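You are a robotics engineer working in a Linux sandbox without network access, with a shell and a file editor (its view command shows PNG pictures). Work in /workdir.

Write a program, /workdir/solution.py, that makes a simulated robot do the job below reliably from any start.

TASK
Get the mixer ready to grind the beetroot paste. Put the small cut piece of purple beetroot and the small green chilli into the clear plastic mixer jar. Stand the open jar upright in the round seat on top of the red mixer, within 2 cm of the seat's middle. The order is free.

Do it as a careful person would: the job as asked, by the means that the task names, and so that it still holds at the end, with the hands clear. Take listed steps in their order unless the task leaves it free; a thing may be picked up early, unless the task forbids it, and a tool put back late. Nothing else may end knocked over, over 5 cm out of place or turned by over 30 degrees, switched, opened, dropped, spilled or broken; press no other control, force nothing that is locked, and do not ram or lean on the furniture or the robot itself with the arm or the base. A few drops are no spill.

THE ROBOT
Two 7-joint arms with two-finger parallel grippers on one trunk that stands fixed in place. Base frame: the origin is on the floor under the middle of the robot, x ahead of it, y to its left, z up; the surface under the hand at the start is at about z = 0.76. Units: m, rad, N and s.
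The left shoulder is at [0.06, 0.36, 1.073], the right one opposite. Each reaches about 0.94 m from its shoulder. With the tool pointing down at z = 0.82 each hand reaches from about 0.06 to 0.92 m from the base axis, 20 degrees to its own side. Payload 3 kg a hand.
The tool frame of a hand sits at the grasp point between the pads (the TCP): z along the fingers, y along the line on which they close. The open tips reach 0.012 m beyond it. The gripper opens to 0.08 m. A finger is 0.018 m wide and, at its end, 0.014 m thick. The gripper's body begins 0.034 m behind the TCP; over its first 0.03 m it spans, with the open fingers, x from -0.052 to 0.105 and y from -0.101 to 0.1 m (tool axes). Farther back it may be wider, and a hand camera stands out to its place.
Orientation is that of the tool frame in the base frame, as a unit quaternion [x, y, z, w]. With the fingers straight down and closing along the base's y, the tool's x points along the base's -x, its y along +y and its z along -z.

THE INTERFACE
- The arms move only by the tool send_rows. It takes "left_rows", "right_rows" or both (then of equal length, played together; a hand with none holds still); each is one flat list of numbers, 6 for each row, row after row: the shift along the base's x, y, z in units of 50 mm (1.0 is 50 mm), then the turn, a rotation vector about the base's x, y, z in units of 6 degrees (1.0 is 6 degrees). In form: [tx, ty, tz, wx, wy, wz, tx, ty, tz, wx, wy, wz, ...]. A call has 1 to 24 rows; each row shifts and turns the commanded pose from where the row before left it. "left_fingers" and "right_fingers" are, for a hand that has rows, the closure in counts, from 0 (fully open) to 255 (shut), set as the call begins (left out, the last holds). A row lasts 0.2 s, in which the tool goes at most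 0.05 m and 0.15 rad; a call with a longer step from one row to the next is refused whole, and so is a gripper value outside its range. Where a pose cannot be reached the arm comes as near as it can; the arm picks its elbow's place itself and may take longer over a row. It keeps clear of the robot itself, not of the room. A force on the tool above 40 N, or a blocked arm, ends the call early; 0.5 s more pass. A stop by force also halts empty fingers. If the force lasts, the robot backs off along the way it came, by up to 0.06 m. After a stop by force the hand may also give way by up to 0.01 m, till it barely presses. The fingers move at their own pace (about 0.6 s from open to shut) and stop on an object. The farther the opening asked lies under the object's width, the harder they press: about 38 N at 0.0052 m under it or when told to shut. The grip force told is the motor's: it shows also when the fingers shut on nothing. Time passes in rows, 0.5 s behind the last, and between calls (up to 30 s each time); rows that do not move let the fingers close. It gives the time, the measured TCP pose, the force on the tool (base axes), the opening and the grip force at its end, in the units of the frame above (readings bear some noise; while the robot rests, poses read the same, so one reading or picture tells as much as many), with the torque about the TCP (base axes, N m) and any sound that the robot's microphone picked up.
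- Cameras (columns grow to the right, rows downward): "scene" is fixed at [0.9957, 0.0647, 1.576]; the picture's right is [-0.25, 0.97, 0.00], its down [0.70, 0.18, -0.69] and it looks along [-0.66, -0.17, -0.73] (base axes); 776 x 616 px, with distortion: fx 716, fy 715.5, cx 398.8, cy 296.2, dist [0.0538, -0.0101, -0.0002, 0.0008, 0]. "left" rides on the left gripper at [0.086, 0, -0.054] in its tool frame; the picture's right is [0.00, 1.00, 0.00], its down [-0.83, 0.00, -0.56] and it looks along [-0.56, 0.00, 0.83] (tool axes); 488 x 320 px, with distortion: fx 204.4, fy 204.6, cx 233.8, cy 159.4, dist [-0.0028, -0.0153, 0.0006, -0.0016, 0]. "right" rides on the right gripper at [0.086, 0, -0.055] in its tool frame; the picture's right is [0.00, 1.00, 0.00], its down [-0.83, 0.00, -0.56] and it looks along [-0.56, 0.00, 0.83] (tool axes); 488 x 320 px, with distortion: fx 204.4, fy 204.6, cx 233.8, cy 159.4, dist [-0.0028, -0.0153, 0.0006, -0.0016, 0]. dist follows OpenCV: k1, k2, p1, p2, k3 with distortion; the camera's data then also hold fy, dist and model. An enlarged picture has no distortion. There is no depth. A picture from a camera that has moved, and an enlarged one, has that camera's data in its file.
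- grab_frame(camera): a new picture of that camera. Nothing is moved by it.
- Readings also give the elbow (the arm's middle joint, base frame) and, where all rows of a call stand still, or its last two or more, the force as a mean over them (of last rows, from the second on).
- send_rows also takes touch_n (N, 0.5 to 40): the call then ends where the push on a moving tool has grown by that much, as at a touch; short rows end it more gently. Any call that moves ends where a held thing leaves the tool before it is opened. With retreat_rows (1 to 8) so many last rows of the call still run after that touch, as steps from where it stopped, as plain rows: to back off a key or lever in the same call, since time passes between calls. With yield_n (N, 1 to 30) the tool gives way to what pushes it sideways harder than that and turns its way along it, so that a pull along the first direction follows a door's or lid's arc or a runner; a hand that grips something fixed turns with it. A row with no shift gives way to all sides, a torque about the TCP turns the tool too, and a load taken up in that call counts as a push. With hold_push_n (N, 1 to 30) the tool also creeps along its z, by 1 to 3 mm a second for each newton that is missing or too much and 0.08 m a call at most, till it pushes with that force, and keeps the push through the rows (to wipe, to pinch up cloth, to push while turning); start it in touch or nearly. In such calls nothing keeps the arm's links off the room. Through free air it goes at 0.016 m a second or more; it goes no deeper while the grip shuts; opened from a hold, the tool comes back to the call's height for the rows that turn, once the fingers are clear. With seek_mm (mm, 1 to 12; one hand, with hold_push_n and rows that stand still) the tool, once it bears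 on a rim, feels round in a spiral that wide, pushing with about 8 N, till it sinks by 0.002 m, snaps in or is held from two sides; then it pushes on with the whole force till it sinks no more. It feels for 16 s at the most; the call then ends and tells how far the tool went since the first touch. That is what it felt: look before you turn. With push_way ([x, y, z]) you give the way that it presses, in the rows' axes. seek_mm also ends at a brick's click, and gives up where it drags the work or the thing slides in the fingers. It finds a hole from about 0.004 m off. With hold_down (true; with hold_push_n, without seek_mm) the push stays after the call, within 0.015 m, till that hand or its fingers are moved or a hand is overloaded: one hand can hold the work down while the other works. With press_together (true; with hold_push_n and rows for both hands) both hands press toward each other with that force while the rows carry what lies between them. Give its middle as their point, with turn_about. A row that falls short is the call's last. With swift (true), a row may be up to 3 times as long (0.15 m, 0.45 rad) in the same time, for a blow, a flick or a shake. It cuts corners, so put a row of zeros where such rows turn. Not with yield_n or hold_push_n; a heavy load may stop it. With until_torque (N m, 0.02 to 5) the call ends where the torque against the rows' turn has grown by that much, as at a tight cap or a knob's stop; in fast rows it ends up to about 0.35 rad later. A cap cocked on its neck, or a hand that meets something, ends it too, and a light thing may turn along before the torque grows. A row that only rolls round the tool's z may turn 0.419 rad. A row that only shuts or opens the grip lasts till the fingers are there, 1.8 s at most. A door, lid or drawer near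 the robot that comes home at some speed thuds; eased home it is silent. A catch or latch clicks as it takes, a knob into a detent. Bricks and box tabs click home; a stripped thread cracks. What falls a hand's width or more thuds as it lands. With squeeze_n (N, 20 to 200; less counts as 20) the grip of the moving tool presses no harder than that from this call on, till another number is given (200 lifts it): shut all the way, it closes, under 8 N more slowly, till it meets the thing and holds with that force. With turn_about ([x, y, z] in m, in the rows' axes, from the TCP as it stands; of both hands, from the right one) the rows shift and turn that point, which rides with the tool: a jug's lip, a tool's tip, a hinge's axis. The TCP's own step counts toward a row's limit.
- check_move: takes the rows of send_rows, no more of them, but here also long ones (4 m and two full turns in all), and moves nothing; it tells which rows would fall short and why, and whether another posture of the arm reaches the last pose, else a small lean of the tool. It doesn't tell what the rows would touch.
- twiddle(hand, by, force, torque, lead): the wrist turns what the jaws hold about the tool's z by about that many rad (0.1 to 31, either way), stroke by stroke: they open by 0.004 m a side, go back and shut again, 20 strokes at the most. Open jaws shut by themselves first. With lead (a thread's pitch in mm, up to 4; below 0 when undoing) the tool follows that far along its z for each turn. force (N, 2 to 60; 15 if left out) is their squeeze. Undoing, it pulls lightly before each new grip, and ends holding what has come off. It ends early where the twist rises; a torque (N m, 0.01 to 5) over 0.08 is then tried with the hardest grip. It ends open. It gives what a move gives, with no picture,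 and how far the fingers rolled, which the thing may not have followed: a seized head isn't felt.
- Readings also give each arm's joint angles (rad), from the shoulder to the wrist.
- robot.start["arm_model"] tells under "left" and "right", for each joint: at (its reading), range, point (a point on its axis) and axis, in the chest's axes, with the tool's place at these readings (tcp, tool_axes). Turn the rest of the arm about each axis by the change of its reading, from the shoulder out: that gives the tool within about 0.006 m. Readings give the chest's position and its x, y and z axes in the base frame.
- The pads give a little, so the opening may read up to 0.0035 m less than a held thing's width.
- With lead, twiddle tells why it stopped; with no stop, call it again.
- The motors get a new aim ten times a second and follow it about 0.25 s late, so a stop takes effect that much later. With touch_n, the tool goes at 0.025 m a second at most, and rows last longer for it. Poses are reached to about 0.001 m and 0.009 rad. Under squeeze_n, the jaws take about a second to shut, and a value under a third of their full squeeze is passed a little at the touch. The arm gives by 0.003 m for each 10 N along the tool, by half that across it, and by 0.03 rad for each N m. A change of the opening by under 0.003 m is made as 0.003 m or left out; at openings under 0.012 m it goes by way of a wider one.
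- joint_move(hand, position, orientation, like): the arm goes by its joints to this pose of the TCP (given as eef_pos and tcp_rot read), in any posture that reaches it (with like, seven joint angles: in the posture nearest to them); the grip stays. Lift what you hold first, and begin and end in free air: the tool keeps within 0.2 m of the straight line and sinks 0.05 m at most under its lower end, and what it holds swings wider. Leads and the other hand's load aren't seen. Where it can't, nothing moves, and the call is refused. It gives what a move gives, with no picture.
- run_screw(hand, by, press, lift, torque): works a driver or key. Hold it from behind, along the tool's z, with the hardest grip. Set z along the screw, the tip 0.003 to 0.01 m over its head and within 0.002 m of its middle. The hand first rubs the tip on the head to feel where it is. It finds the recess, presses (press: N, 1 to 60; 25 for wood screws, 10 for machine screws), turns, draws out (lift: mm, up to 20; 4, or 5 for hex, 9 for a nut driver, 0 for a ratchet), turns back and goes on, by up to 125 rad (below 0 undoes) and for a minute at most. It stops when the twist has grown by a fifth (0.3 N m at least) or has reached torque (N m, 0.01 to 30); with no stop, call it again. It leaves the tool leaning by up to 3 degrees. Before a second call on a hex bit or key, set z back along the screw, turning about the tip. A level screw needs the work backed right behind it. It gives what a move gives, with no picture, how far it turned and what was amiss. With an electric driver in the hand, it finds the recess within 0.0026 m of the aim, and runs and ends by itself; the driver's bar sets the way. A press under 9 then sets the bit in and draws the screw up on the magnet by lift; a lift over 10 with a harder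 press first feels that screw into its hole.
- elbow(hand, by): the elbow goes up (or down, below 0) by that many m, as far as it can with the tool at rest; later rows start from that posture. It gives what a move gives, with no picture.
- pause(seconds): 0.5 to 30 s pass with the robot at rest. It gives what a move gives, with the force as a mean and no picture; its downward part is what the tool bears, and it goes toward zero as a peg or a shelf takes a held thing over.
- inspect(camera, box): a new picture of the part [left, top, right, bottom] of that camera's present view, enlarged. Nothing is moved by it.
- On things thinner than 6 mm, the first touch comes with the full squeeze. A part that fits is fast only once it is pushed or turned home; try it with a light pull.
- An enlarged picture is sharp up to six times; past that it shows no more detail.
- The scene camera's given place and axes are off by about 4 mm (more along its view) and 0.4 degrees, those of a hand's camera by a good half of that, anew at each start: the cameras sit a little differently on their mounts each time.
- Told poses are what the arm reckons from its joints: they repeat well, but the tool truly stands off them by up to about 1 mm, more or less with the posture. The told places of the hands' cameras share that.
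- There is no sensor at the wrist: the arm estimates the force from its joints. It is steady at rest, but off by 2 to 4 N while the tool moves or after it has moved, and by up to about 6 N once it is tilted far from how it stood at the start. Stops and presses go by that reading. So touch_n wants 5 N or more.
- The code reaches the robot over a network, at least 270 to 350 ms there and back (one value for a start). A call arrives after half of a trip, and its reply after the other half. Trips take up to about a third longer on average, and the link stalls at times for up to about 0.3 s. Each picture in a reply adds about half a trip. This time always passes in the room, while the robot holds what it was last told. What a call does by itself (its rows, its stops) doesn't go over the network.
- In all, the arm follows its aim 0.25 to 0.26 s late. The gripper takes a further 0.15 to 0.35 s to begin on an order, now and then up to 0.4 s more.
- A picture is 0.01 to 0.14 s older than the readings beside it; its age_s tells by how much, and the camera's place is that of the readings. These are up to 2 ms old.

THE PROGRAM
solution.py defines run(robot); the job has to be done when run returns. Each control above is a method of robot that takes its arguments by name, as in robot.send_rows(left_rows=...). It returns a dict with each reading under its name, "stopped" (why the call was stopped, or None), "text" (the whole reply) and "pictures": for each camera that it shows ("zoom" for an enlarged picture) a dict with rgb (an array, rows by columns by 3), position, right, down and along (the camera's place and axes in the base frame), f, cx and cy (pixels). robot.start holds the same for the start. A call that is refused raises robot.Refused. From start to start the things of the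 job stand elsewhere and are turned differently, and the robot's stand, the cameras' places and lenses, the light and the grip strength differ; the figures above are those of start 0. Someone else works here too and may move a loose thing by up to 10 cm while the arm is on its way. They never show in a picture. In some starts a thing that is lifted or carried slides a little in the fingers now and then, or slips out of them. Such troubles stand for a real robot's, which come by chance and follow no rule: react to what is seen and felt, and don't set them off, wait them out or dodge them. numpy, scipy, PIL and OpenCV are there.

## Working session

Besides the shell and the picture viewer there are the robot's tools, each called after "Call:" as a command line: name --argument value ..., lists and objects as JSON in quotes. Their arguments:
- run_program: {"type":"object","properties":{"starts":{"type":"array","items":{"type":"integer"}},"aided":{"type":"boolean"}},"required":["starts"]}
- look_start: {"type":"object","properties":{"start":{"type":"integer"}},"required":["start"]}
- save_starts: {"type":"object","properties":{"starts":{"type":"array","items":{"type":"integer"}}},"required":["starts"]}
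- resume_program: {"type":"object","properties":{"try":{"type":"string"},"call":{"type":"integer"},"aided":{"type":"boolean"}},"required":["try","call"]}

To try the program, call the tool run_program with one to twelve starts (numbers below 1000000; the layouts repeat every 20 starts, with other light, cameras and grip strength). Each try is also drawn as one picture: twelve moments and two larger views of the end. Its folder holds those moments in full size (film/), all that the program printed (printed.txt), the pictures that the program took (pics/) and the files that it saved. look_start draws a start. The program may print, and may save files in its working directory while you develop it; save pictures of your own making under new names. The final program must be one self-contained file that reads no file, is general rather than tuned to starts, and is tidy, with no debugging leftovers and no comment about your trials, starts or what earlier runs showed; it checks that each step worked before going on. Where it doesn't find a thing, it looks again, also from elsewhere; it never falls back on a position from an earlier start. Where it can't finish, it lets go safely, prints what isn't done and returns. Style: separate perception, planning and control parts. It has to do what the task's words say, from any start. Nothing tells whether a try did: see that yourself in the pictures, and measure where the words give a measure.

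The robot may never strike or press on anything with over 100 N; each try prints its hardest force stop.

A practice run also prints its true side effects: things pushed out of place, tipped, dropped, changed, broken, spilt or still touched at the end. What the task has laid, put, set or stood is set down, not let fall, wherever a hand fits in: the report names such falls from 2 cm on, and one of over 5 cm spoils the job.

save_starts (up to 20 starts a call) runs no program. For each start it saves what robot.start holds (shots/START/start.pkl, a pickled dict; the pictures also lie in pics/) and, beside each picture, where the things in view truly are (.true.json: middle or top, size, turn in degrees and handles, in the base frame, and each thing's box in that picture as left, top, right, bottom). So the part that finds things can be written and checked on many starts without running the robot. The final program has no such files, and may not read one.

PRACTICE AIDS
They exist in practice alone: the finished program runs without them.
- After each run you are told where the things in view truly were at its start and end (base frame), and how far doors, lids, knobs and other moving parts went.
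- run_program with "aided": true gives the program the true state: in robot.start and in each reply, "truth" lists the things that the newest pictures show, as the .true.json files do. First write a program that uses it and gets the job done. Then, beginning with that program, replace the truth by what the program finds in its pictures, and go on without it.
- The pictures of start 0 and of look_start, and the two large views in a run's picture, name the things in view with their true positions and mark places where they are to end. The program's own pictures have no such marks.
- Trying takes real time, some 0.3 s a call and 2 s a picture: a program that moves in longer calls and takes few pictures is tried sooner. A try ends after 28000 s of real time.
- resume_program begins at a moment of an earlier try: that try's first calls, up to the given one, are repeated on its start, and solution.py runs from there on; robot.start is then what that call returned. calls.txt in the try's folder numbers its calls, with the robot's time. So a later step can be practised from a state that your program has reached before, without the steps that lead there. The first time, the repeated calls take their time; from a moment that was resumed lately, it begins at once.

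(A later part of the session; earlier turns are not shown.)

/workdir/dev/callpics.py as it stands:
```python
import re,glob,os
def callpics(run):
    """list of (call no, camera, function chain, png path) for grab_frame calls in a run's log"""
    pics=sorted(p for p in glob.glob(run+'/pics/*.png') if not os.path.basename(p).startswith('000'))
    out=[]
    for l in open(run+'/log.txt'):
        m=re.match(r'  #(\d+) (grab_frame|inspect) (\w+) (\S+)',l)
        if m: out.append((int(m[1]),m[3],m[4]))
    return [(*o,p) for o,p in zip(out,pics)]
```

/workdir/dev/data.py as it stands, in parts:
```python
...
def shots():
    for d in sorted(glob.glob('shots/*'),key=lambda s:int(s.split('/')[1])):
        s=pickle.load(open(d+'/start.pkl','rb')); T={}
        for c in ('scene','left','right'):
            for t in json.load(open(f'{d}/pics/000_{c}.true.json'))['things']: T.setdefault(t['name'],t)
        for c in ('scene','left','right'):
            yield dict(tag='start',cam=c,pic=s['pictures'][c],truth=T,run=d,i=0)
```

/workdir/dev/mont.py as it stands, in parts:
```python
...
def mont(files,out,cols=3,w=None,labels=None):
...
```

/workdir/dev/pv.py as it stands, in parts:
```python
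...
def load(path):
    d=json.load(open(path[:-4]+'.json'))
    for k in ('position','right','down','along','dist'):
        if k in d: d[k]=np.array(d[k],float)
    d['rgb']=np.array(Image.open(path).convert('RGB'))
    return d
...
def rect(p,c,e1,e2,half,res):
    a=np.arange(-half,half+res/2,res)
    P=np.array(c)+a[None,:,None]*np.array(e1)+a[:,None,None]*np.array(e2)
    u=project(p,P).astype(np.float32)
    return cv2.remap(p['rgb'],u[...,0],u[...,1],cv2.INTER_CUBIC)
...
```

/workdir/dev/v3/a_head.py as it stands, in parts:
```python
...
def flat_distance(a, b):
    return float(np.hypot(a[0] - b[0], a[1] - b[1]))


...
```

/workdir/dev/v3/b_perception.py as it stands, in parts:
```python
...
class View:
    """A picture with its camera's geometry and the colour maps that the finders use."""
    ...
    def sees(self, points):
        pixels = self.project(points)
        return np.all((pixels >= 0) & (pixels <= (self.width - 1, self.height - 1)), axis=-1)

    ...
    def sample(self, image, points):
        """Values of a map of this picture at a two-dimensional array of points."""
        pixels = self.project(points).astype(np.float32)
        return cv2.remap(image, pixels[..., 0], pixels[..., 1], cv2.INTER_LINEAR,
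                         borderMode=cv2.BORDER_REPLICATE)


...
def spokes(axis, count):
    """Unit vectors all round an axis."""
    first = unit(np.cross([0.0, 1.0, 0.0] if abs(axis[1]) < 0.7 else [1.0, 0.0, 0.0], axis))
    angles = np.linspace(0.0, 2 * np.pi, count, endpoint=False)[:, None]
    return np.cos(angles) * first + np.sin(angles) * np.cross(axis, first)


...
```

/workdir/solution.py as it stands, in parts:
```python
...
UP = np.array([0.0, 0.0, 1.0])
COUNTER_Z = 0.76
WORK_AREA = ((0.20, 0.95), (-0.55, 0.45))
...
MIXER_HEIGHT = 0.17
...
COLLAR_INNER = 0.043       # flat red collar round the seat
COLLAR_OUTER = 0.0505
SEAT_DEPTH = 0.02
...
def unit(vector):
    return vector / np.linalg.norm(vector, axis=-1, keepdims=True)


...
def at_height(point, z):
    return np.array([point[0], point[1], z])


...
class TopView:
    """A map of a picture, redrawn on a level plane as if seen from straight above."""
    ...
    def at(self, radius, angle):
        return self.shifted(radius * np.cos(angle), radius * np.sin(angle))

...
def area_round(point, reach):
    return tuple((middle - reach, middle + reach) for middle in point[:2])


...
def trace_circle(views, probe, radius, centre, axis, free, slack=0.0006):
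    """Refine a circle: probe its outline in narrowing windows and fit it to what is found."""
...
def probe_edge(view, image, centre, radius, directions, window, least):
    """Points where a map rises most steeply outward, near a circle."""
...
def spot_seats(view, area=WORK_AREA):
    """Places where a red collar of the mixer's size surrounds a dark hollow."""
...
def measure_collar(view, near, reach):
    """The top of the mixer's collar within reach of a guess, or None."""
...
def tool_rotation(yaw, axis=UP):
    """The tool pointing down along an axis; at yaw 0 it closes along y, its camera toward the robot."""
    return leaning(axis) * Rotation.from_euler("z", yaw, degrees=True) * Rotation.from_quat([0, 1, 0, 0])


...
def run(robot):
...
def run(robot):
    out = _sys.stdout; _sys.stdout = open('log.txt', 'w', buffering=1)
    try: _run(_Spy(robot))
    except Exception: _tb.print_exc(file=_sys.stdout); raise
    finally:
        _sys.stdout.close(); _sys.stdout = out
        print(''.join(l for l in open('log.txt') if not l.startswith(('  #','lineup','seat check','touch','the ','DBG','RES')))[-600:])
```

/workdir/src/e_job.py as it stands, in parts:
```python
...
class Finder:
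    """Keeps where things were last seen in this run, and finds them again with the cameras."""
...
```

```bash
cd /workdir && tail -32 runs/017_start33/log.txt | cut -c1-190; cat dev/mont.py dev/pv.py
```

```text
  #89 t160 r [0.3357, 0.0234, 1.0398] o0.08 F[0.2, -2.1, -0.5] travel/rise/move  
  #90 t164 r [0.7552, -0.3179, 1.0407] o0.08 F[-0.3, 0.7, 0.5] examine/travel/move  
  #91 grab_frame right _search/examine/look 
  #92 t170 r [0.3351, 0.0224, 1.0397] o0.08 F[-0.1, -0.6, 1.5] look_from/travel/move  
  #93 grab_frame right _upright_jar/look_from/look 
  #94 t172 r [0.3352, 0.023, 0.928] o0.08 F[-0.2, -0.5, 0.8] _upright_jar/travel/move  
  #95 grab_frame right examine/_upright_jar/look 
  #96 t173 r [0.3352, 0.0229, 0.9282] o0.08 F[-0.1, -0.5, 0.7] _upright_rim/travel/move  
  #97 grab_frame right _pick_jar/_hover_over_jar/look 
  #98 t176 r [0.3357, 0.0236, 0.864] o0.08 F[-1.4, -1.5, 1.6] _pick_jar/_hover_over_jar/move  
  #99 grab_frame right _pick_jar/_hover_over_jar/look 
  #100 t180 r [0.3362, 0.0223, 0.8206] o0.08 F[-0.9, -0.9, 0.7] mount/_pick_jar/lower  
  #101 t181 r [0.3362, 0.0221, 0.8204] o0.0747 F[-0.9, -0.4, 0.7] mount/_pick_jar/grip  
  #102 t182 r [0.3362, 0.0221, 0.8204] o0.0747 F[-0.8, -0.4, 0.7] mount/_pick_jar/grip  
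  #103 t185 r [0.3357, 0.0223, 1.0259] o0.0747 F[0.5, -2.0, -0.5] travel/rise/move  
  #104 t189 r [0.5561, -0.1562, 1.0261] o0.0747 F[-0.6, -0.4, -0.6] _set_into_seat/travel/move  
  #105 t193 r [0.752, -0.3152, 1.0256] o0.0747 F[-0.6, -0.4, -1.4] _set_into_seat/travel/move  
  #106 grab_frame right _set_into_seat/_line_up_over_seat/look 
  #107 t194 r [0.7548, -0.3185, 1.013] o0.0747 F[-0.1, 0.7, -1.0] _set_into_seat/_line_up_over_seat/move  
  #108 grab_frame right _set_into_seat/_line_up_over_seat/look 
  #109 t198 r [0.7549, -0.319, 0.9866] o0.0747 F[0.4, -2.4, -0.6] mount/_set_into_seat/lower  
  #110 t201 r [0.7554, -0.3186, 0.976] o0.0747 F[-0.8, -0.8, 4.3] mount/_set_into_seat/lower stopped in row 10 (right hand): the force on the tool changed by as much as was asked; the 
  #111 t203 r [0.7554, -0.3189, 0.9761] o0.08 F[0.0, 0.0, 1.2] mount/_set_into_seat/set_opening  
  #112 t206 r [0.7547, -0.3183, 1.0245] o0.08 F[-0.1, -1.2, 1.1] _set_into_seat/back_off/move  
  #113 t207 r [0.7548, -0.3191, 1.0781] o0.08 F[0.0, -0.8, -0.8] travel/rise/move  
  #114 t208 r [0.7538, -0.3168, 1.0782] o0.08 F[0.0, -1.7, 1.1] _upright_jar/travel/move  
  #115 grab_frame right examine/_upright_jar/look 
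  #116 t210 r [0.757, -0.3237, 1.081] o0.08 F[0.0, -1.0, 1.0] _upright_rim/travel/move  
  #117 grab_frame right mount/_look_into_jar/look 
the jar stands in the mixer's seat
  #118 t214 r [0.4204, -0.4199, 1.1402] o0.08 F[-1.0, -0.7, 0.2] park/travel/move  
Done: the jar stands in the mixer's seat with the beetroot and the chilli in it
import sys
from PIL import Image, ImageDraw
def mont(files,out,cols=3,w=None,labels=None):
    ims=[Image.open(f).convert('RGB') if isinstance(f,str) else Image.fromarray(f) for f in files]
    if w: ims=[i.resize((w,int(i.height*w/i.width)),Image.LANCZOS) for i in ims]
    rows=[ims[i:i+cols] for i in range(0,len(ims),cols)]
    W=max(sum(i.width for i in r) for r in rows); Hh=sum(max(i.height for i in r) for r in rows)
    M=Image.new('RGB',(W,Hh)); y=0; k=0
    for r in rows:
        x=0
        for i in r:
            M.paste(i,(x,y))
            lab=labels[k] if labels else (files[k].split('/')[-1] if isinstance(files[k],str) else '')
            ImageDraw.Draw(M).text((x+2,y+2),str(lab),fill=(255,255,0)); x+=i.width; k+=1
        y+=max(i.height for i in r)
    M.save(out)
if __name__=='__main__':
    mont(sys.argv[4:],sys.argv[1],int(sys.argv[2]),int(sys.argv[3]) or None)
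import json, numpy as np, cv2
from PIL import Image
def load(path):
    d=json.load(open(path[:-4]+'.json'))
    for k in ('position','right','down','along','dist'):
        if k in d: d[k]=np.array(d[k],float)
    d['rgb']=np.array(Image.open(path).convert('RGB'))
    return d
def project(p,P):
    v=np.asarray(P,float)-p['position']; z=v@p['along']; x=v@p['right']/z; y=v@p['down']/z
    if p.get('dist') is not None:
        k1,k2,p1,p2,k3=p['dist']; r2=x*x+y*y; g=1+r2*(k1+r2*(k2+r2*k3))
        x,y=x*g+2*p1*x*y+p2*(r2+2*x*x), y*g+p1*(r2+2*y*y)+2*p2*x*y
    return np.stack([p['cx']+p['f']*x,p['cy']+p.get('fy',p['f'])*y],-1)
def rect(p,c,e1,e2,half,res):
    a=np.arange(-half,half+res/2,res)
    P=np.array(c)+a[None,:,None]*np.array(e1)+a[:,None,None]*np.array(e2)
    u=project(p,P).astype(np.float32)
    return cv2.remap(p['rgb'],u[...,0],u[...,1],cv2.INTER_CUBIC)
def grid(im,half,res,step=0.01):
    im=im.copy()
    for t in np.arange(-np.floor(half/step+1e-6)*step,half,step):
        k=int(round((t+half)/res)); col=(0,255,255) if abs(t)<1e-6 else (0,140,0)
        cv2.line(im,(k,0),(k,im.shape[0]),col,1); cv2.line(im,(0,k),(im.shape[1],k),col,1)
    return im
```

```bash
cd /workdir && P=runs/017_start34/pics; python3 dev/mont.py out/m34.png 3 488 $P/000_scene.png $P/000_right.png $P/117_right.png $P/120_right.png $P/123_right.png $P/131_right.png; python3 - <<'EOF'
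import sys; sys.path[:0]=['.','dev']
import numpy as np, solution as S
from pv import load
P='runs/017_start34/pics/'
for n in ('000_scene','000_right','114_right','117_right','120_right','123_right','126_right','131_right'):
    p=load(P+n+'.png'); v=S.View(p)
    ring=np.array([0.769,-0.296,0.93])+0.0468*S.spokes(S.UP,16)[None]
    print(n,v.sees(ring).mean(),np.round(v.sample(v.red,ring)[0],2))
    print('    ',np.round(v.sample(p['rgb'],ring)[0][::4]).tolist())
EOF
```

```text
000_scene 1.0 [0.39 0.33 0.42 0.64 0.62 0.68 0.27 0.31 0.38 0.44 0.61 0.33 0.46 0.55
 0.54 0.48]
     [[162, 65, 74], [39, 3, 3], [148, 57, 59], [213, 91, 114]]
000_right 1.0 [0.2  0.29 0.34 0.38 0.35 0.34 0.47 0.43 0.36 0.33 0.32 0.37 0.43 0.4
 0.25 0.25]
     [[125, 78, 84], [156, 69, 82], [120, 50, 54], [94, 31, 35]]
114_right 1.0 [ 0.15  0.15  0.09  0.06  0.15  0.38  0.32  0.08 -0.02 -0.04 -0.04 -0.05
 -0.04  0.06  0.22  0.15]
     [[129, 90, 96], [149, 102, 98], [141, 141, 147], [246, 248, 252]]
117_right 1.0 [-0.    0.01  0.01  0.01  0.01  0.03  0.47  0.4   0.37  0.36  0.45  0.55
  0.55  0.46  0.33  0.19]
     [[116, 113, 116], [40, 37, 38], [115, 46, 50], [90, 18, 23]]
120_right 0.1875 [0.54 0.54 0.49 0.46 0.47 0.48 0.37 0.28 0.27 0.43 0.54 0.54 0.54 0.54
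 0.54 0.54]
     [[245, 112, 142], [146, 47, 52], [88, 46, 47], [245, 112, 142]]
123_right 1.0 [-0.03 -0.03  0.07  0.2   0.25  0.24  0.23  0.14  0.07  0.04  0.01  0.04
  0.05  0.04  0.02 -0.02]
     [[235, 235, 240], [218, 150, 168], [182, 159, 166], [151, 134, 139]]
126_right 0.0 [-0. -0. -0. -0. -0. -0. -0. -0. -0. -0. -0. -0. -0. -0. -0. -0.]
     [[55, 54, 54], [55, 54, 54], [55, 54, 54], [55, 54, 54]]
131_right 1.0 [0.22 0.21 0.27 0.36 0.21 0.09 0.29 0.39 0.34 0.23 0.28 0.3  0.39 0.45
 0.45 0.35]
     [[137, 85, 91], [137, 85, 103], [111, 48, 50], [100, 36, 40]]
```

View /workdir/out/m34.png

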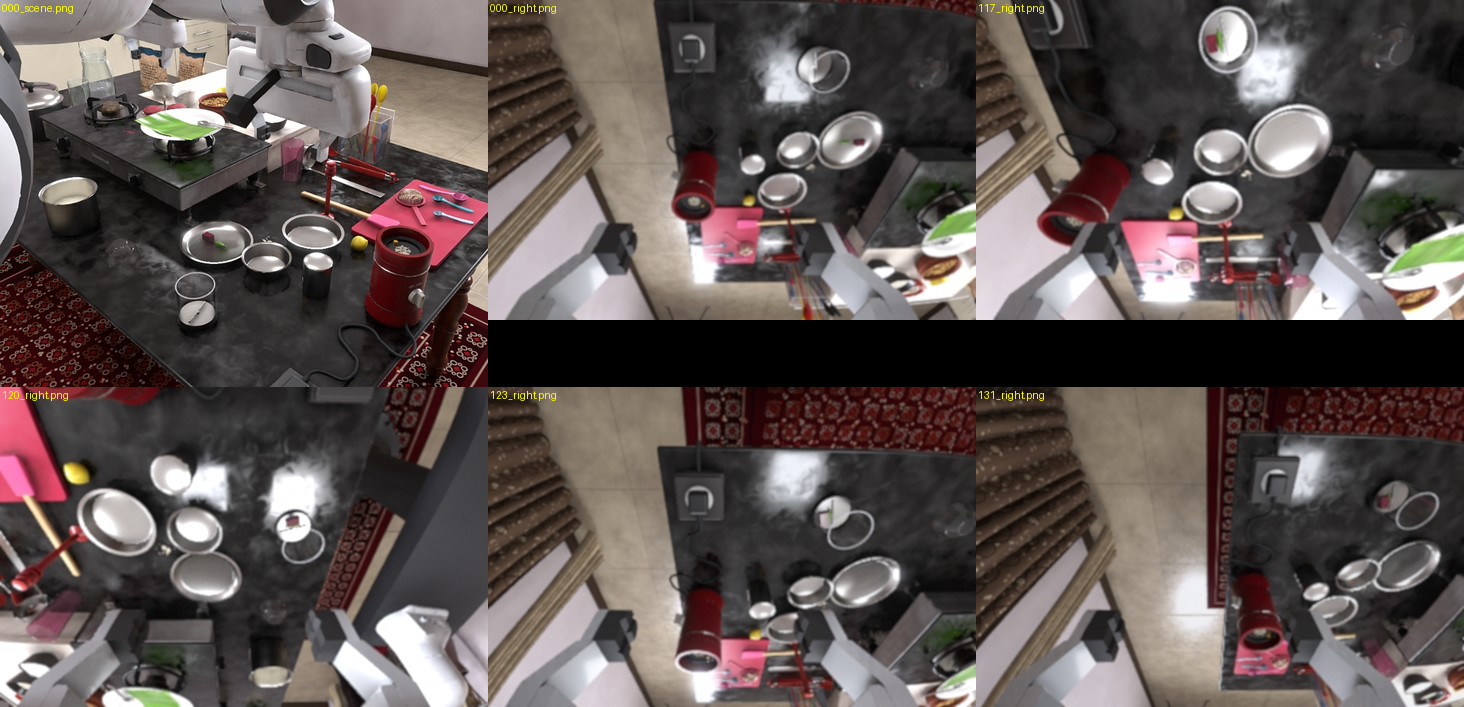

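```bash
cd /workdir && ls shots | sort -n | tr '\n' ' '; ls shots/0 shots/0/pics 2>/dev/null; ls dev; python3 - <<'EOF'
import json,glob
f=sorted(glob.glob('/workdir/shots/0/**/*.true.json',recursive=True)); print(f)
d=json.load(open(f[0])); print(json.dumps(d)[:600])
EOF
```

```text
0 1 2 3 4 5 6 7 8 9 10 11 12 13 14 15 16 17 18 19 shots/0:
pics
start.pkl

shots/0/pics:
000_left.json
000_left.png
000_left.true.json
000_right.json
000_right.png
000_right.true.json
000_scene.json
000_scene.png
000_scene.true.json
build.sh
callpics.py
data.py
exp_drop.py
exp_fault.py
exp_lay.py
explib.py
fault.sh
mont.py
pv.py
rep.sh
sub.py
t1.py
t10.py
t11.py
t12.py
t13.py
t14.py
t15.py
t16.py
t2.py
t3.py
t4.py
t5.py
t6.py
t7.py
t8.py
t9.py
tab.py
tail.py
v1
v2
v3
['/workdir/shots/0/pics/000_left.true.json', '/workdir/shots/0/pics/000_right.true.json', '/workdir/shots/0/pics/000_scene.true.json']
{"time_s": 0.0, "things": [{"name": "beetroot piece", "centre": [0.58, 0.2, 0.772], "size": [0.026, 0.018, 0.016], "yaw": 90.0, "tilt": 0, "foot_top_z": [0.764, 0.78], "box": [210, 103, 223, 115]}, {"name": "mixer jar", "centre": [0.383, 0.015, 0.802], "size": [0.076, 0.076, 0.085], "yaw": 34.0, "tilt": 0, "foot_top_z": [0.76, 0.845], "box": [9, -68, 116, 17]}, {"name": "green chilli", "centre": [0.582, 0.16, 0.768], "size": [0.037, 0.01, 0.009], "yaw": 93.0, "tilt": 63, "foot_top_z": [0.76, 0.775], "box": [188, 107, 206, 113]}, {"name": "mixer seat", "top": [0.626, -0.253, 0.91], "size": [0.0
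```

Call:
save_starts --starts '[1000,1001,1002,1003,1004,1005,1006,1007,1008,1009,1010,1011,1012,1013,1014,1015,1016,1017,1018,1019]'

```text
shots/1000: start.pkl, pics/000_scene.true.json, pics/000_right.true.json, pics/000_left.true.json
shots/1001: start.pkl, pics/000_scene.true.json, pics/000_right.true.json, pics/000_left.true.json
shots/1002: start.pkl, pics/000_scene.true.json, pics/000_right.true.json, pics/000_left.true.json
shots/1003: start.pkl, pics/000_scene.true.json, pics/000_right.true.json, pics/000_left.true.json
shots/1004: start.pkl, pics/000_scene.true.json, pics/000_right.true.json, pics/000_left.true.json
shots/1005: start.pkl, pics/000_scene.true.json, pics/000_right.true.json, pics/000_left.true.json
shots/1006: start.pkl, pics/000_scene.true.json, pics/000_right.true.json, pics/000_left.true.json
shots/1007: start.pkl, pics/000_scene.true.json, pics/000_right.true.json, pics/000_left.true.json
shots/1008: start.pkl, pics/000_scene.true.json, pics/000_right.true.json, pics/000_left.true.json
shots/1009: start.pkl, pics/000_scene.true.json, pics/000_right.true.json, pics/000_left.true.json
shots/1010: start.pkl, pics/000_scene.true.json, pics/000_right.true.json, pics/000_left.true.json
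shots/1011: start.pkl, pics/000_scene.true.json, pics/000_right.true.json, pics/000_left.true.json
shots/1012: start.pkl, pics/000_scene.true.json, pics/000_right.true.json, pics/000_left.true.json
shots/1013: start.pkl, pics/000_scene.true.json, pics/000_right.true.json, pics/000_left.true.json
shots/1014: start.pkl, pics/000_scene.true.json, pics/000_right.true.json, pics/000_left.true.json
shots/1015: start.pkl, pics/000_scene.true.json, pics/000_right.true.json, pics/000_left.true.json
shots/1016: start.pkl, pics/000_scene.true.json, pics/000_right.true.json, pics/000_left.true.json
shots/1017: start.pkl, pics/000_scene.true.json, pics/000_right.true.json, pics/000_left.true.json
shots/1018: start.pkl, pics/000_scene.true.json, pics/000_right.true.json, pics/000_left.true.json
shots/1019: start.pkl, pics/000_scene.true.json, pics/000_right.true.json, pics/000_left.true.json
```

Call:
save_starts --starts '[1020,1021,1022,1023,1024,1025,1026,1027,1028,1029,1030,1031,1032,1033,1034,1035,1036,1037,1038,1039]'

```text
shots/1020: start.pkl, pics/000_scene.true.json, pics/000_right.true.json, pics/000_left.true.json
shots/1021: start.pkl, pics/000_scene.true.json, pics/000_right.true.json, pics/000_left.true.json
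shots/1022: start.pkl, pics/000_scene.true.json, pics/000_right.true.json, pics/000_left.true.json
shots/1023: start.pkl, pics/000_scene.true.json, pics/000_right.true.json, pics/000_left.true.json
shots/1024: start.pkl, pics/000_scene.true.json, pics/000_right.true.json, pics/000_left.true.json
shots/1025: start.pkl, pics/000_scene.true.json, pics/000_right.true.json, pics/000_left.true.json
shots/1026: start.pkl, pics/000_scene.true.json, pics/000_right.true.json, pics/000_left.true.json
shots/1027: start.pkl, pics/000_scene.true.json, pics/000_right.true.json, pics/000_left.true.json
shots/1028: start.pkl, pics/000_scene.true.json, pics/000_right.true.json, pics/000_left.true.json
shots/1029: start.pkl, pics/000_scene.true.json, pics/000_right.true.json, pics/000_left.true.json
shots/1030: start.pkl, pics/000_scene.true.json, pics/000_right.true.json, pics/000_left.true.json
shots/1031: start.pkl, pics/000_scene.true.json, pics/000_right.true.json, pics/000_left.true.json
shots/1032: start.pkl, pics/000_scene.true.json, pics/000_right.true.json, pics/000_left.true.json
shots/1033: start.pkl, pics/000_scene.true.json, pics/000_right.true.json, pics/000_left.true.json
shots/1034: start.pkl, pics/000_scene.true.json, pics/000_right.true.json, pics/000_left.true.json
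shots/1035: start.pkl, pics/000_scene.true.json, pics/000_right.true.json, pics/000_left.true.json
shots/1036: start.pkl, pics/000_scene.true.json, pics/000_right.true.json, pics/000_left.true.json
shots/1037: start.pkl, pics/000_scene.true.json, pics/000_right.true.json, pics/000_left.true.json
shots/1038: start.pkl, pics/000_scene.true.json, pics/000_right.true.json, pics/000_left.true.json
shots/1039: start.pkl, pics/000_scene.true.json, pics/000_right.true.json, pics/000_left.true.json
```

Call:
save_starts --starts '[1040,1041,1042,1043,1044,1045,1046,1047,1048,1049,1050,1051,1052,1053,1054,1055,1056,1057,1058,1059]'

```text
shots/1040: start.pkl, pics/000_scene.true.json, pics/000_right.true.json, pics/000_left.true.json
shots/1041: start.pkl, pics/000_scene.true.json, pics/000_right.true.json, pics/000_left.true.json
shots/1042: start.pkl, pics/000_scene.true.json, pics/000_right.true.json, pics/000_left.true.json
shots/1043: start.pkl, pics/000_scene.true.json, pics/000_right.true.json, pics/000_left.true.json
shots/1044: start.pkl, pics/000_scene.true.json, pics/000_right.true.json, pics/000_left.true.json
shots/1045: start.pkl, pics/000_scene.true.json, pics/000_right.true.json, pics/000_left.true.json
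shots/1046: start.pkl, pics/000_scene.true.json, pics/000_right.true.json, pics/000_left.true.json
shots/1047: start.pkl, pics/000_scene.true.json, pics/000_right.true.json, pics/000_left.true.json
shots/1048: start.pkl, pics/000_scene.true.json, pics/000_right.true.json, pics/000_left.true.json
shots/1049: start.pkl, pics/000_scene.true.json, pics/000_right.true.json, pics/000_left.true.json
shots/1050: start.pkl, pics/000_scene.true.json, pics/000_right.true.json, pics/000_left.true.json
shots/1051: start.pkl, pics/000_scene.true.json, pics/000_right.true.json, pics/000_left.true.json
shots/1052: start.pkl, pics/000_scene.true.json, pics/000_right.true.json, pics/000_left.true.json
shots/1053: start.pkl, pics/000_scene.true.json, pics/000_right.true.json, pics/000_left.true.json
shots/1054: start.pkl, pics/000_scene.true.json, pics/000_right.true.json, pics/000_left.true.json
shots/1055: start.pkl, pics/000_scene.true.json, pics/000_right.true.json, pics/000_left.true.json
shots/1056: start.pkl, pics/000_scene.true.json, pics/000_right.true.json, pics/000_left.true.json
shots/1057: start.pkl, pics/000_scene.true.json, pics/000_right.true.json, pics/000_left.true.json
shots/1058: start.pkl, pics/000_scene.true.json, pics/000_right.true.json, pics/000_left.true.json
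shots/1059: start.pkl, pics/000_scene.true.json, pics/000_right.true.json, pics/000_left.true.json
```

Call:
save_starts --starts '[1060,1061,1062,1063,1064,1065,1066,1067,1068,1069,1070,1071,1072,1073,1074,1075,1076,1077,1078,1079]'

```text
shots/1060: start.pkl, pics/000_scene.true.json, pics/000_right.true.json, pics/000_left.true.json
shots/1061: start.pkl, pics/000_scene.true.json, pics/000_right.true.json, pics/000_left.true.json
shots/1062: start.pkl, pics/000_scene.true.json, pics/000_right.true.json, pics/000_left.true.json
shots/1063: start.pkl, pics/000_scene.true.json, pics/000_right.true.json, pics/000_left.true.json
shots/1064: start.pkl, pics/000_scene.true.json, pics/000_right.true.json, pics/000_left.true.json
shots/1065: start.pkl, pics/000_scene.true.json, pics/000_right.true.json, pics/000_left.true.json
shots/1066: start.pkl, pics/000_scene.true.json, pics/000_right.true.json, pics/000_left.true.json
shots/1067: start.pkl, pics/000_scene.true.json, pics/000_right.true.json, pics/000_left.true.json
shots/1068: start.pkl, pics/000_scene.true.json, pics/000_right.true.json, pics/000_left.true.json
shots/1069: start.pkl, pics/000_scene.true.json, pics/000_right.true.json, pics/000_left.true.json
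shots/1070: start.pkl, pics/000_scene.true.json, pics/000_right.true.json, pics/000_left.true.json
shots/1071: start.pkl, pics/000_scene.true.json, pics/000_right.true.json, pics/000_left.true.json
shots/1072: start.pkl, pics/000_scene.true.json, pics/000_right.true.json, pics/000_left.true.json
shots/1073: start.pkl, pics/000_scene.true.json, pics/000_right.true.json, pics/000_left.true.json
shots/1074: start.pkl, pics/000_scene.true.json, pics/000_right.true.json, pics/000_left.true.json
shots/1075: start.pkl, pics/000_scene.true.json, pics/000_right.true.json, pics/000_left.true.json
shots/1076: start.pkl, pics/000_scene.true.json, pics/000_right.true.json, pics/000_left.true.json
shots/1077: start.pkl, pics/000_scene.true.json, pics/000_right.true.json, pics/000_left.true.json
shots/1078: start.pkl, pics/000_scene.true.json, pics/000_right.true.json, pics/000_left.true.json
shots/1079: start.pkl, pics/000_scene.true.json, pics/000_right.true.json, pics/000_left.true.json
```

Call:
save_starts --starts '[1080,1081,1082,1083,1084,1085,1086,1087,1088,1089,1090,1091,1092,1093,1094,1095,1096,1097,1098,34]'

```text
shots/1080: start.pkl, pics/000_scene.true.json, pics/000_right.true.json, pics/000_left.true.json
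shots/1081: start.pkl, pics/000_scene.true.json, pics/000_right.true.json, pics/000_left.true.json
shots/1082: start.pkl, pics/000_scene.true.json, pics/000_right.true.json, pics/000_left.true.json
shots/1083: start.pkl, pics/000_scene.true.json, pics/000_right.true.json, pics/000_left.true.json
shots/1084: start.pkl, pics/000_scene.true.json, pics/000_right.true.json, pics/000_left.true.json
shots/1085: start.pkl, pics/000_scene.true.json, pics/000_right.true.json, pics/000_left.true.json
shots/1086: start.pkl, pics/000_scene.true.json, pics/000_right.true.json, pics/000_left.true.json
shots/1087: start.pkl, pics/000_scene.true.json, pics/000_right.true.json, pics/000_left.true.json
shots/1088: start.pkl, pics/000_scene.true.json, pics/000_right.true.json, pics/000_left.true.json
shots/1089: start.pkl, pics/000_scene.true.json, pics/000_right.true.json, pics/000_left.true.json
shots/1090: start.pkl, pics/000_scene.true.json, pics/000_right.true.json, pics/000_left.true.json
shots/1091: start.pkl, pics/000_scene.true.json, pics/000_right.true.json, pics/000_left.true.json
shots/1092: start.pkl, pics/000_scene.true.json, pics/000_right.true.json, pics/000_left.true.json
shots/1093: start.pkl, pics/000_scene.true.json, pics/000_right.true.json, pics/000_left.true.json
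shots/1094: start.pkl, pics/000_scene.true.json, pics/000_right.true.json, pics/000_left.true.json
shots/1095: start.pkl, pics/000_scene.true.json, pics/000_right.true.json, pics/000_left.true.json
shots/1096: start.pkl, pics/000_scene.true.json, pics/000_right.true.json, pics/000_left.true.json
shots/1097: start.pkl, pics/000_scene.true.json, pics/000_right.true.json, pics/000_left.true.json
shots/1098: start.pkl, pics/000_scene.true.json, pics/000_right.true.json, pics/000_left.true.json
shots/34: start.pkl, pics/000_scene.true.json, pics/000_right.true.json, pics/000_left.true.json
```

```bash
cd /workdir && cat > dev/shots.py <<'EOF'
import pickle,json,glob,os,numpy as np
def starts(): return sorted(int(os.path.basename(d)) for d in glob.glob('/workdir/shots/*'))
def get(s):
    st=pickle.load(open(f'/workdir/shots/{s}/start.pkl','rb')); T={}
    for f in glob.glob(f'/workdir/shots/{s}/pics/*.true.json')+glob.glob(f'/workdir/shots/{s%20}/pics/*.true.json'):
        for t in json.load(open(f))['things']: T.setdefault(t['name'],np.array(t.get('centre',t.get('top',[0,0,0]))))
    return st,T
EOF
cat > dev/t17.py <<'EOF'
import sys; sys.path[:0]=['.','dev']
import numpy as np, pickle, solution as S, shots
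from multiprocessing import Pool
class R: pass
def one(s):
    st,T=shots.get(s); r=R(); r.start=st
    F=S.Finder(r); out={}
    for th,name in ((S.JAR,'mixer jar'),(S.MIXER,'mixer seat'),(S.BEETROOT,'beetroot piece'),(S.CHILLI,'green chilli')):
        out[name]=S.flat_distance(F.places[th],T[name]) if th in F.places else 9
    return s,out
with Pool(2) as P: res=P.map(one,shots.starts())
for name in res[0][1]:
    print(name,'ok',sum(o[name]<0.025 for s,o in res),'of',len(res),'bad',[(s,round(o[name],3)) for s,o in res if o[name]>=0.025])
EOF
time python3 dev/t17.py
```

```text
mixer jar ok 120 of 120 bad []
mixer seat ok 117 of 120 bad [(34, 9), (1051, 9), (1053, 9)]
beetroot piece ok 120 of 120 bad []
green chilli ok 120 of 120 bad []
real	2m24.334s
user	4m13.774s
sys	0m22.644s
```

```bash
cd /workdir && cat > dev/t18.py <<'EOF'
import sys; sys.path[:0]=['.','dev']
import numpy as np, cv2, glob, re, pickle, solution as S, shots
from solution import *
from pv import load
from callpics import callpics
from multiprocessing import Pool
def parts(view, area):
    top = TopView(view, np.clip((view.red - 0.2) / 0.2, 0.0, 1.0), COUNTER_Z + MIXER_HEIGHT, area)
    toward_eye = unit(view.eye[:2] - top.points[..., :2])
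    angles = np.linspace(0.0, 2 * np.pi, 32, endpoint=False)
    collar = inner_edge = outer_edge = 0.0
    for angle in angles:
        nearness = (toward_eye @ (np.cos(angle), np.sin(angle))) * np.pi / len(angles)
        red = top.at((COLLAR_INNER + COLLAR_OUTER) / 2, angle)
        collar = collar + red / len(angles)
        inner_edge = inner_edge + np.maximum(nearness, 0.0) * red * (1.0 - top.at(COLLAR_INNER - 0.004, angle))
        outer_edge = outer_edge - np.minimum(nearness, 0.0) * red * (1.0 - top.at(COLLAR_OUTER + 0.004, angle))
    return top, cv2.GaussianBlur((collar ** 2 * inner_edge * (1.0 + outer_edge) / 2).astype(np.float32),(0,0),0.8)
def tf(view,area,true):
    top,sc=parts(view,area); d=np.linalg.norm(top.points[...,:2]-true[:2],axis=-1)
    return round(float(sc[d<0.02].max()),2), round(float(sc[d>0.04].max()),2)
def far(s):
    st,T=shots.get(s)
    return s,[tf(View(st['pictures'][c]),WORK_AREA,T['mixer seat']) for c in ('scene','right')]
def near(run):
    s=int(run.split('start')[1]); _,T=shots.get(s%20); out=[]
    try: cp=callpics(run)
    except FileNotFoundError: return out
    for c in cp:
        if c[2].startswith('_search/examine/'):
            v=View(load(c[3]))
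            if flat_distance(v.eye+(0.086,0,0),T['mixer seat'])<0.03 and v.eye[2]>1.08:
                m=measure_collar(v,at_height(T['mixer seat'],0.93),0.12)
                out.append((run[5:],tf(v,area_round(T['mixer seat'],0.12),T['mixer seat']),m and round(m.support,2),m and round(flat_distance(m.centre,T['mixer seat'])*1000,1),c[3]))
    return out
if __name__=='__main__':
  with Pool(2) as P:
    N=[x for o in P.map(near,sorted(glob.glob('runs/00[6-9]_*')+glob.glob('runs/01[0-7]_*'))) for x in o]
    F=P.map(far,shots.starts())
  pickle.dump((F,N),open('out/seatstats.pkl','wb'))
  for k,c in enumerate(('scene','right')):
    print(c,'true low',sorted((r[k],s) for s,r in F)[:12]); print('  false high',sorted(((r[k][1],r[k][0]),s) for s,r in F)[-6:])
  print(len(N)); print([n[:4] for n in sorted(N,key=lambda n:n[1])[:12]]); print([n[:4] for n in sorted(N,key=lambda n:n[2] or 0)[:8]]); print(sorted(n[3] or 0 for n in N)[-8:])
EOF
time python3 dev/t18.py
```

```text
scene true low [((0.16, 0.25), 1053), ((0.22, 0.25), 1008), ((0.27, 0.11), 1051), ((0.28, 0.1), 1067), ((0.34, 0.2), 34), ((0.34, 0.22), 1048), ((0.37, 0.16), 6), ((0.38, 0.14), 1069), ((0.38, 0.2), 1019), ((0.39, 0.07), 1037), ((0.39, 0.2), 1000), ((0.4, 0.12), 1071)]
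  false high [((0.25, 0.22), 1008), ((0.25, 0.56), 2), ((0.27, 0.43), 11), ((0.27, 0.85), 1091), ((0.29, 0.77), 1041), ((0.33, 0.98), 1082)]
right true low [((0.02, 0.08), 1057), ((0.07, 0.07), 1017), ((0.08, 0.05), 1039), ((0.08, 0.07), 1036), ((0.11, 0.07), 4), ((0.11, 0.07), 1033), ((0.12, 0.06), 17), ((0.14, 0.11), 1016), ((0.17, 0.08), 1006), ((0.18, 0.05), 1079), ((0.19, 0.09), 1073), ((0.2, 0.06), 1053)]
  false high [((0.15, 0.67), 1012), ((0.15, 0.94), 1020), ((0.15, 0.98), 1089), ((0.16, 0.94), 1040), ((0.17, 0.37), 1093), ((0.19, 0.66), 1092)]
123
[('007_start18', (0.41, 0.01), None, None), ('007_start13', (0.42, 0.11), 0.58, 8.2), ('015_start9', (0.53, 0.04), None, None), ('015_start9', (0.53, 0.05), None, None), ('007_start19', (0.54, 0.09), None, None), ('007_start15', (0.55, 0.12), None, None), ('006_start13', (0.57, 0.04), 0.6, 3.4), ('006_start13', (0.58, 0.04), 0.62, 3.5), ('006_start17', (0.58, 0.09), None, None), ('006_start13', (0.59, 0.04), 0.56, 2.2), ('006_start17', (0.59, 0.08), None, None), ('006_start13', (0.6, 0.04), 0.61, 3.5)]
[('006_start11', (0.73, 0.06), None, None), ('006_start11', (0.74, 0.06), None, None), ('006_start11', (0.74, 0.06), None, None), ('006_start17', (0.59, 0.08), None, None), ('006_start17', (0.58, 0.09), None, None), ('006_start17', (0.6, 0.1), None, None), ('006_start17', (0.6, 0.09), None, None), ('007_start12', (0.65, 0.13), None, None)]
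[3.4, 3.4, 3.5, 3.5, 3.7, 4.1, 4.1, 8.2]
real	1m27.042s
user	2m28.456s
sys	0m13.697s
```

```bash
cd /workdir && python3 - <<'EOF'
import sys; sys.path[:0]=['.','dev']
import numpy as np, cv2, pickle, solution as S, shots
from pv import rect, load
from mont import mont
F,N=pickle.load(open('out/seatstats.pkl','rb'))
first={}
for n in N: first.setdefault(n[0],n)
L=sorted(first.values(),key=lambda n:n[1]); print(len(L),[n[:4] for n in L[:6]]); L2=sorted(first.values(),key=lambda n:n[2] or 0); print([n[:4] for n in L2[:10]])
ims=[];lab=[]
for s in (1053,1008,1051,1067,34,1048):
    st,T=shots.get(s); c=S.at_height(T['mixer seat'],0.93)
    ims.append(rect(st['pictures']['scene'],c,(0,1,0),(1,0,0),0.1,0.001)); lab.append(s)
for s in (1053,1008,1051,1067,34,1048):
    st,T=shots.get(s); c=S.at_height(T['mixer seat'],0.93); p=dict(st['pictures']['scene']); v=S.View(p)
    p['rgb']=cv2.applyColorMap(np.clip(v.red/0.6*255,0,255).astype(np.uint8),cv2.COLORMAP_VIRIDIS)[...,::-1].copy()
    ims.append(rect(p,c,(0,1,0),(1,0,0),0.1,0.001)); lab.append(s)
for n in L2[:6]:
    _,T=shots.get(int(n[0].split('start')[1])%20)
    ims.append(rect(load(n[4]),S.at_height(T['mixer seat'],0.93),(0,1,0),(1,0,0),0.1,0.001)); lab.append(f'{n[0]} {n[2]}')
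mont(ims,'out/m.png',6,None,labels=lab)
EOF
```

```text
50 [('015_start9', (0.53, 0.04), None, None), ('006_start13', (0.59, 0.04), 0.56, 2.2), ('007_start19', (0.62, 0.02), 0.94, 0.5), ('007_start13', (0.62, 0.04), 0.56, 2.2), ('006_start19', (0.63, 0.02), 0.94, 0.5), ('006_start17', (0.63, 0.04), 0.94, 0.7)]
[('007_start18', (0.68, 0.01), None, None), ('015_start9', (0.53, 0.04), None, None), ('009_start10', (0.75, 0.08), 0.53, 1.6), ('009_start7', (0.69, 0.07), 0.54, 1.1), ('015_start10', (0.77, 0.08), 0.54, 1.2), ('008_start20', (0.86, 0.09), 0.55, 0.3), ('016_start7', (0.68, 0.08), 0.55, 1.2), ('017_start36', (0.74, 0.02), 0.55, 2.4), ('006_start13', (0.59, 0.04), 0.56, 2.2), ('007_start13', (0.62, 0.04), 0.56, 2.2)]
```

View /workdir/out/m.png

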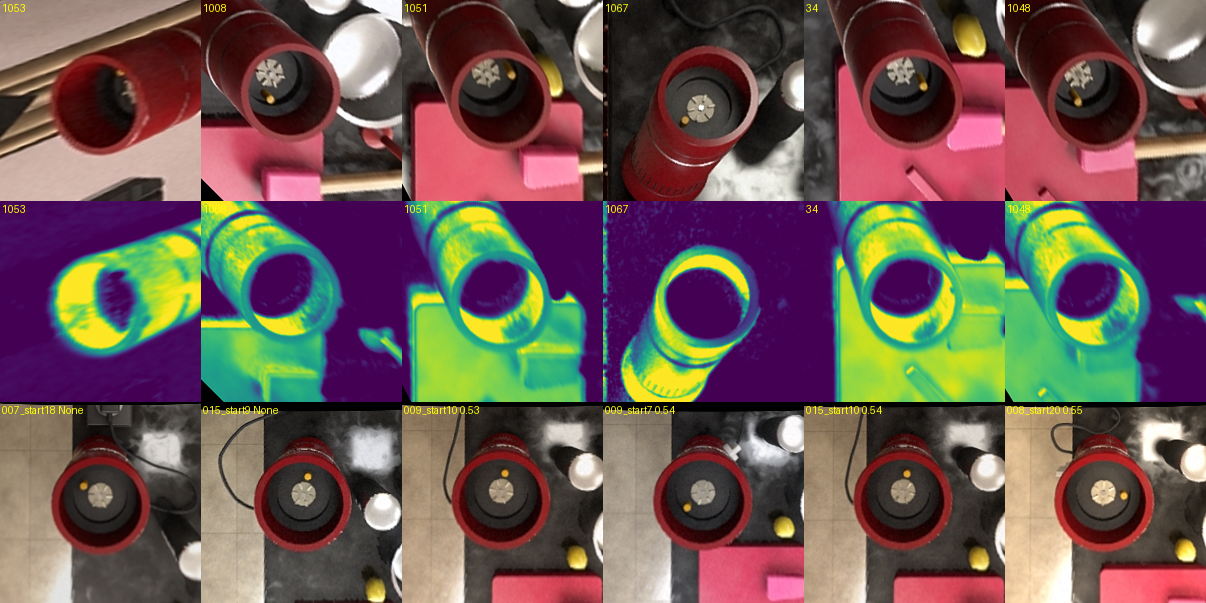

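```bash
cd /workdir && cat > dev/t19.py <<'EOF'
import sys; sys.path[:0]=['.','dev']
import numpy as np, cv2, re, pickle, json, solution as S, shots
from solution import *
from pv import load
F,N=pickle.load(open('out/seatstats.pkl','rb'))
first={}
for n in N: first.setdefault(n[0],n)
def variant(kind):
    def probe(view, centre, axis, window):
        outward = spokes(axis, 120)
        nearness = outward @ (view.eye - centre) - COLLAR_INNER
        near, far = outward[nearness > 0.01], outward[(nearness < -0.01)]
        drop = SEAT_DEPTH * axis
        lip = probe_edge(view, view.red_light, centre, COLLAR_INNER, near, window, least=0.03)
        foot = probe_edge(view, view.red_light, centre - drop, COLLAR_INNER, far, window, least=0.012)+drop
        if kind=='A': pts=[lip,foot]
        if kind=='A2': pts=[lip,probe_edge(view, view.red_light, centre - drop, COLLAR_INNER, far, window, least=0.005)+drop]
        if kind=='B': pts=[lip,probe_edge(view, view.red, centre - drop, COLLAR_INNER, far, window, least=0.05)+drop]
        if kind=='C': pts=[lip,probe_edge(view, view.red_light, centre, COLLAR_INNER, far, window, least=0.03)]
        if kind=='D': pts=[lip,foot,probe_edge(view, view.red_light, centre, COLLAR_INNER, far, window, least=0.03)]
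        if kind=='N': return lip,len(near)
        return np.vstack(pts), len(near)+len(far)
    return probe
rows={}
for n in first.values():
    run='runs/'+n[0]; _,T=shots.get(int(n[0].split('start')[1])%20); true=T['mixer seat']
    m=re.search(r'DBG offset right (\[.*\])',open(run+'/log.txt').read())
    if not m: continue
    v=View(load(n[4]),tool_rotation(0).apply(json.loads(m[1])))
    g=spot_seats(v,area_round(true,0.12))
    if not g: print('no guess',n[0]); continue
    for k in ('A','A2','B','C','D','N'):
        c=trace_circle([v],variant(k),COLLAR_INNER,g[0],UP,free=2,slack=0.0012)
        rows.setdefault(k,[]).append((c.support,*((c.centre-true)[:2]*1000),n[0]))
for k,r in rows.items():
    a=np.array([x[:3] for x in r]); print(k,len(a),'support',np.round(np.percentile(a[:,0],[0,5,25,50]),2),'err mean',np.round(a[:,1:].mean(0),2),'sd',np.round(a[:,1:].std(0),2),'max',np.round(np.sort(np.hypot(a[:,1],a[:,2]))[-4:],1),[x[3] for x in sorted(r)[:3]])
EOF
python3 dev/t19.py
```

```text
A 46 support [0.65 0.67 0.7  0.73] err mean [-0.21  1.36] sd [0.42 0.52] max [2.2 2.2 2.3 2.3] ['017_start32', '008_start20', '014_start4']
A2 46 support [0.65 0.67 0.7  0.73] err mean [-0.21  1.36] sd [0.42 0.52] max [2.2 2.2 2.3 2.3] ['017_start32', '008_start20', '014_start4']
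B 46 support [0.65 0.74 0.77 0.81] err mean [0.13 0.45] sd [0.39 0.91] max [1.7 1.9 2.  2.1] ['017_start33', '007_start13', '017_start35']
C 46 support [0.61 0.65 0.75 0.82] err mean [-0.31 -0.35] sd [0.49 0.63] max [1.7 1.8 1.9 1.9] ['017_start39', '008_start24', '014_start3']
D 46 support [1.1  1.14 1.17 1.29] err mean [-0.89  0.3 ] sd [0.44 0.61] max [1.7 1.9 2.  2.1] ['008_start30', '007_start14', '008_start23']
N 46 support [1. 1. 1. 1.] err mean [0.52 0.21] sd [0.32 0.5 ] max [1.2 1.2 1.2 1.3] ['017_start35', '008_start22', '008_start23']
```

```bash
cd /workdir && cat > dev/t20.py <<'EOF'
import sys; sys.path[:0]=['.','dev']
import numpy as np, cv2, pickle, solution as S, shots
from solution import *
from multiprocessing import Pool
cv2.setNumThreads(1)
def score(view, area, lo, w):
    top = TopView(view, np.clip((view.red - lo) / w, 0.0, 1.0), COUNTER_Z + MIXER_HEIGHT, area)
    toward_eye = unit(view.eye[:2] - top.points[..., :2]).astype(np.float32)
    angles = np.linspace(0.0, 2 * np.pi, 32, endpoint=False)
    collar = inner_edge = outer_edge = 0.0
    for angle in angles:
        nearness = (toward_eye @ np.float32((np.cos(angle), np.sin(angle)))) * np.pi / len(angles)
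        red = top.at((COLLAR_INNER + COLLAR_OUTER) / 2, angle)
        collar = collar + red / len(angles)
        inner_edge = inner_edge + np.maximum(nearness, 0.0) * red * (1.0 - top.at(COLLAR_INNER - 0.004, angle))
        outer_edge = outer_edge - np.minimum(nearness, 0.0) * red * (1.0 - top.at(COLLAR_OUTER + 0.004, angle))
    return top, cv2.GaussianBlur((collar ** 2 * inner_edge * (1.0 + outer_edge) / 2).astype(np.float32),(0,0),0.8)
RAMPS=((0.2,0.2),(0.14,0.16),(0.1,0.14))
def far(s):
    st,T=shots.get(s); true=T['mixer seat']; out={}
    views=[View(st['pictures'][c]) for c in ('scene','right','left')]
    for r in RAMPS:
        sc=[score(v,WORK_AREA,*r) for v in views]; d=np.linalg.norm(sc[0][0].points[...,:2]-true[:2],axis=-1)
        tot=sum(cv2.dilate(x[1],np.ones((11,11))) for x in sc)
        out[r]=[(round(float(m[d<0.02].max()),2),round(float(m[d>0.045].max()),2)) for m in (sc[0][1],sc[1][1],tot)]
    return s,out
if __name__=='__main__':
  with Pool(2) as P: F=P.map(far,shots.starts())
  for r in RAMPS:
    print(r)
    for k,c in enumerate(('scene','right','sum')):
        print(' ',c,'low',sorted((o[r][k],s) for s,o in F)[:5],'\n      worst ratio',[(o[r][k],s) for s,o in sorted(F,key=lambda x:x[1][r][k][0]/(x[1][r][k][1]+1e-3))[:5]],'max false',max(o[r][k][1] for s,o in F))
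EOF
time python3 dev/t20.py
```

```text
(0.2, 0.2)
  scene low [((0.16, 0.25), 1053), ((0.22, 0.25), 1008), ((0.27, 0.11), 1051), ((0.28, 0.1), 1067), ((0.34, 0.2), 34)] 
      worst ratio [((0.16, 0.25), 1053), ((0.22, 0.25), 1008), ((0.34, 0.22), 1048), ((0.43, 0.27), 11), ((0.34, 0.2), 34)] max false 0.33
  right low [((0.02, 0.08), 1057), ((0.07, 0.07), 1017), ((0.08, 0.05), 1039), ((0.08, 0.07), 1036), ((0.11, 0.07), 4)] 
      worst ratio [((0.02, 0.08), 1057), ((0.07, 0.07), 1017), ((0.08, 0.07), 1036), ((0.14, 0.11), 1016), ((0.11, 0.07), 4)] max false 0.19
  sum low [((0.36, 0.29), 1053), ((0.5, 0.11), 1051), ((0.57, 0.08), 1006), ((0.57, 0.2), 34), ((0.59, 0.25), 1008)] 
      worst ratio [((0.36, 0.29), 1053), ((0.59, 0.25), 1008), ((0.57, 0.2), 34), ((0.82, 0.28), 11), ((0.61, 0.2), 1016)] max false 0.33
(0.14, 0.16)
  scene low [((0.16, 0.28), 1053), ((0.32, 0.1), 1067), ((0.38, 0.15), 1069), ((0.4, 0.21), 1000), ((0.42, 0.02), 1049)] 
      worst ratio [((0.16, 0.28), 1053), ((0.44, 0.24), 1080), ((0.49, 0.26), 11), ((0.4, 0.21), 1000), ((0.48, 0.2), 1072)] max false 0.32
  right low [((0.07, 0.07), 1057), ((0.08, 0.1), 1036), ((0.11, 0.07), 1017), ((0.13, 0.07), 1039), ((0.14, 0.1), 1016)] 
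      worst ratio [((0.08, 0.1), 1036), ((0.17, 0.18), 4), ((0.07, 0.07), 1057), ((0.17, 0.15), 1006), ((0.24, 0.18), 1013)] max false 0.23
  sum low [((0.46, 0.33), 1053), ((0.7, 0.22), 1016), ((0.8, 0.19), 34), ((0.87, 0.13), 1051), ((0.87, 0.18), 1073)] 
      worst ratio [((0.46, 0.33), 1053), ((0.7, 0.22), 1016), ((1.06, 0.28), 11), ((0.93, 0.24), 1008), ((0.8, 0.19), 34)] max false 0.33
(0.1, 0.14)
  scene low [((0.17, 0.25), 1053), ((0.37, 0.12), 1069), ((0.4, 0.12), 1067), ((0.4, 0.18), 1000), ((0.42, 0.06), 1049)] 
      worst ratio [((0.17, 0.25), 1053), ((0.53, 0.27), 1080), ((0.51, 0.24), 11), ((0.48, 0.22), 1072), ((0.4, 0.18), 1000)] max false 0.34
  right low [((0.08, 0.08), 1057), ((0.08, 0.14), 1036), ((0.14, 0.1), 1016), ((0.17, 0.07), 1017), ((0.17, 0.2), 1006)] 
      worst ratio [((0.08, 0.14), 1036), ((0.17, 0.2), 1006), ((0.08, 0.08), 1057), ((0.21, 0.18), 4), ((0.21, 0.18), 1073)] max false 0.23
  sum low [((0.54, 0.29), 1053), ((0.84, 0.18), 34), ((0.88, 0.18), 1073), ((0.95, 0.14), 1051), ((0.96, 0.08), 1057)] 
      worst ratio [((0.54, 0.29), 1053), ((1.03, 0.25), 1016), ((1.12, 0.27), 1013), ((1.44, 0.34), 1090), ((1.13, 0.25), 1031)] max false 0.34
real	3m30.535s
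user	6m11.692s
sys	0m34.551s
```

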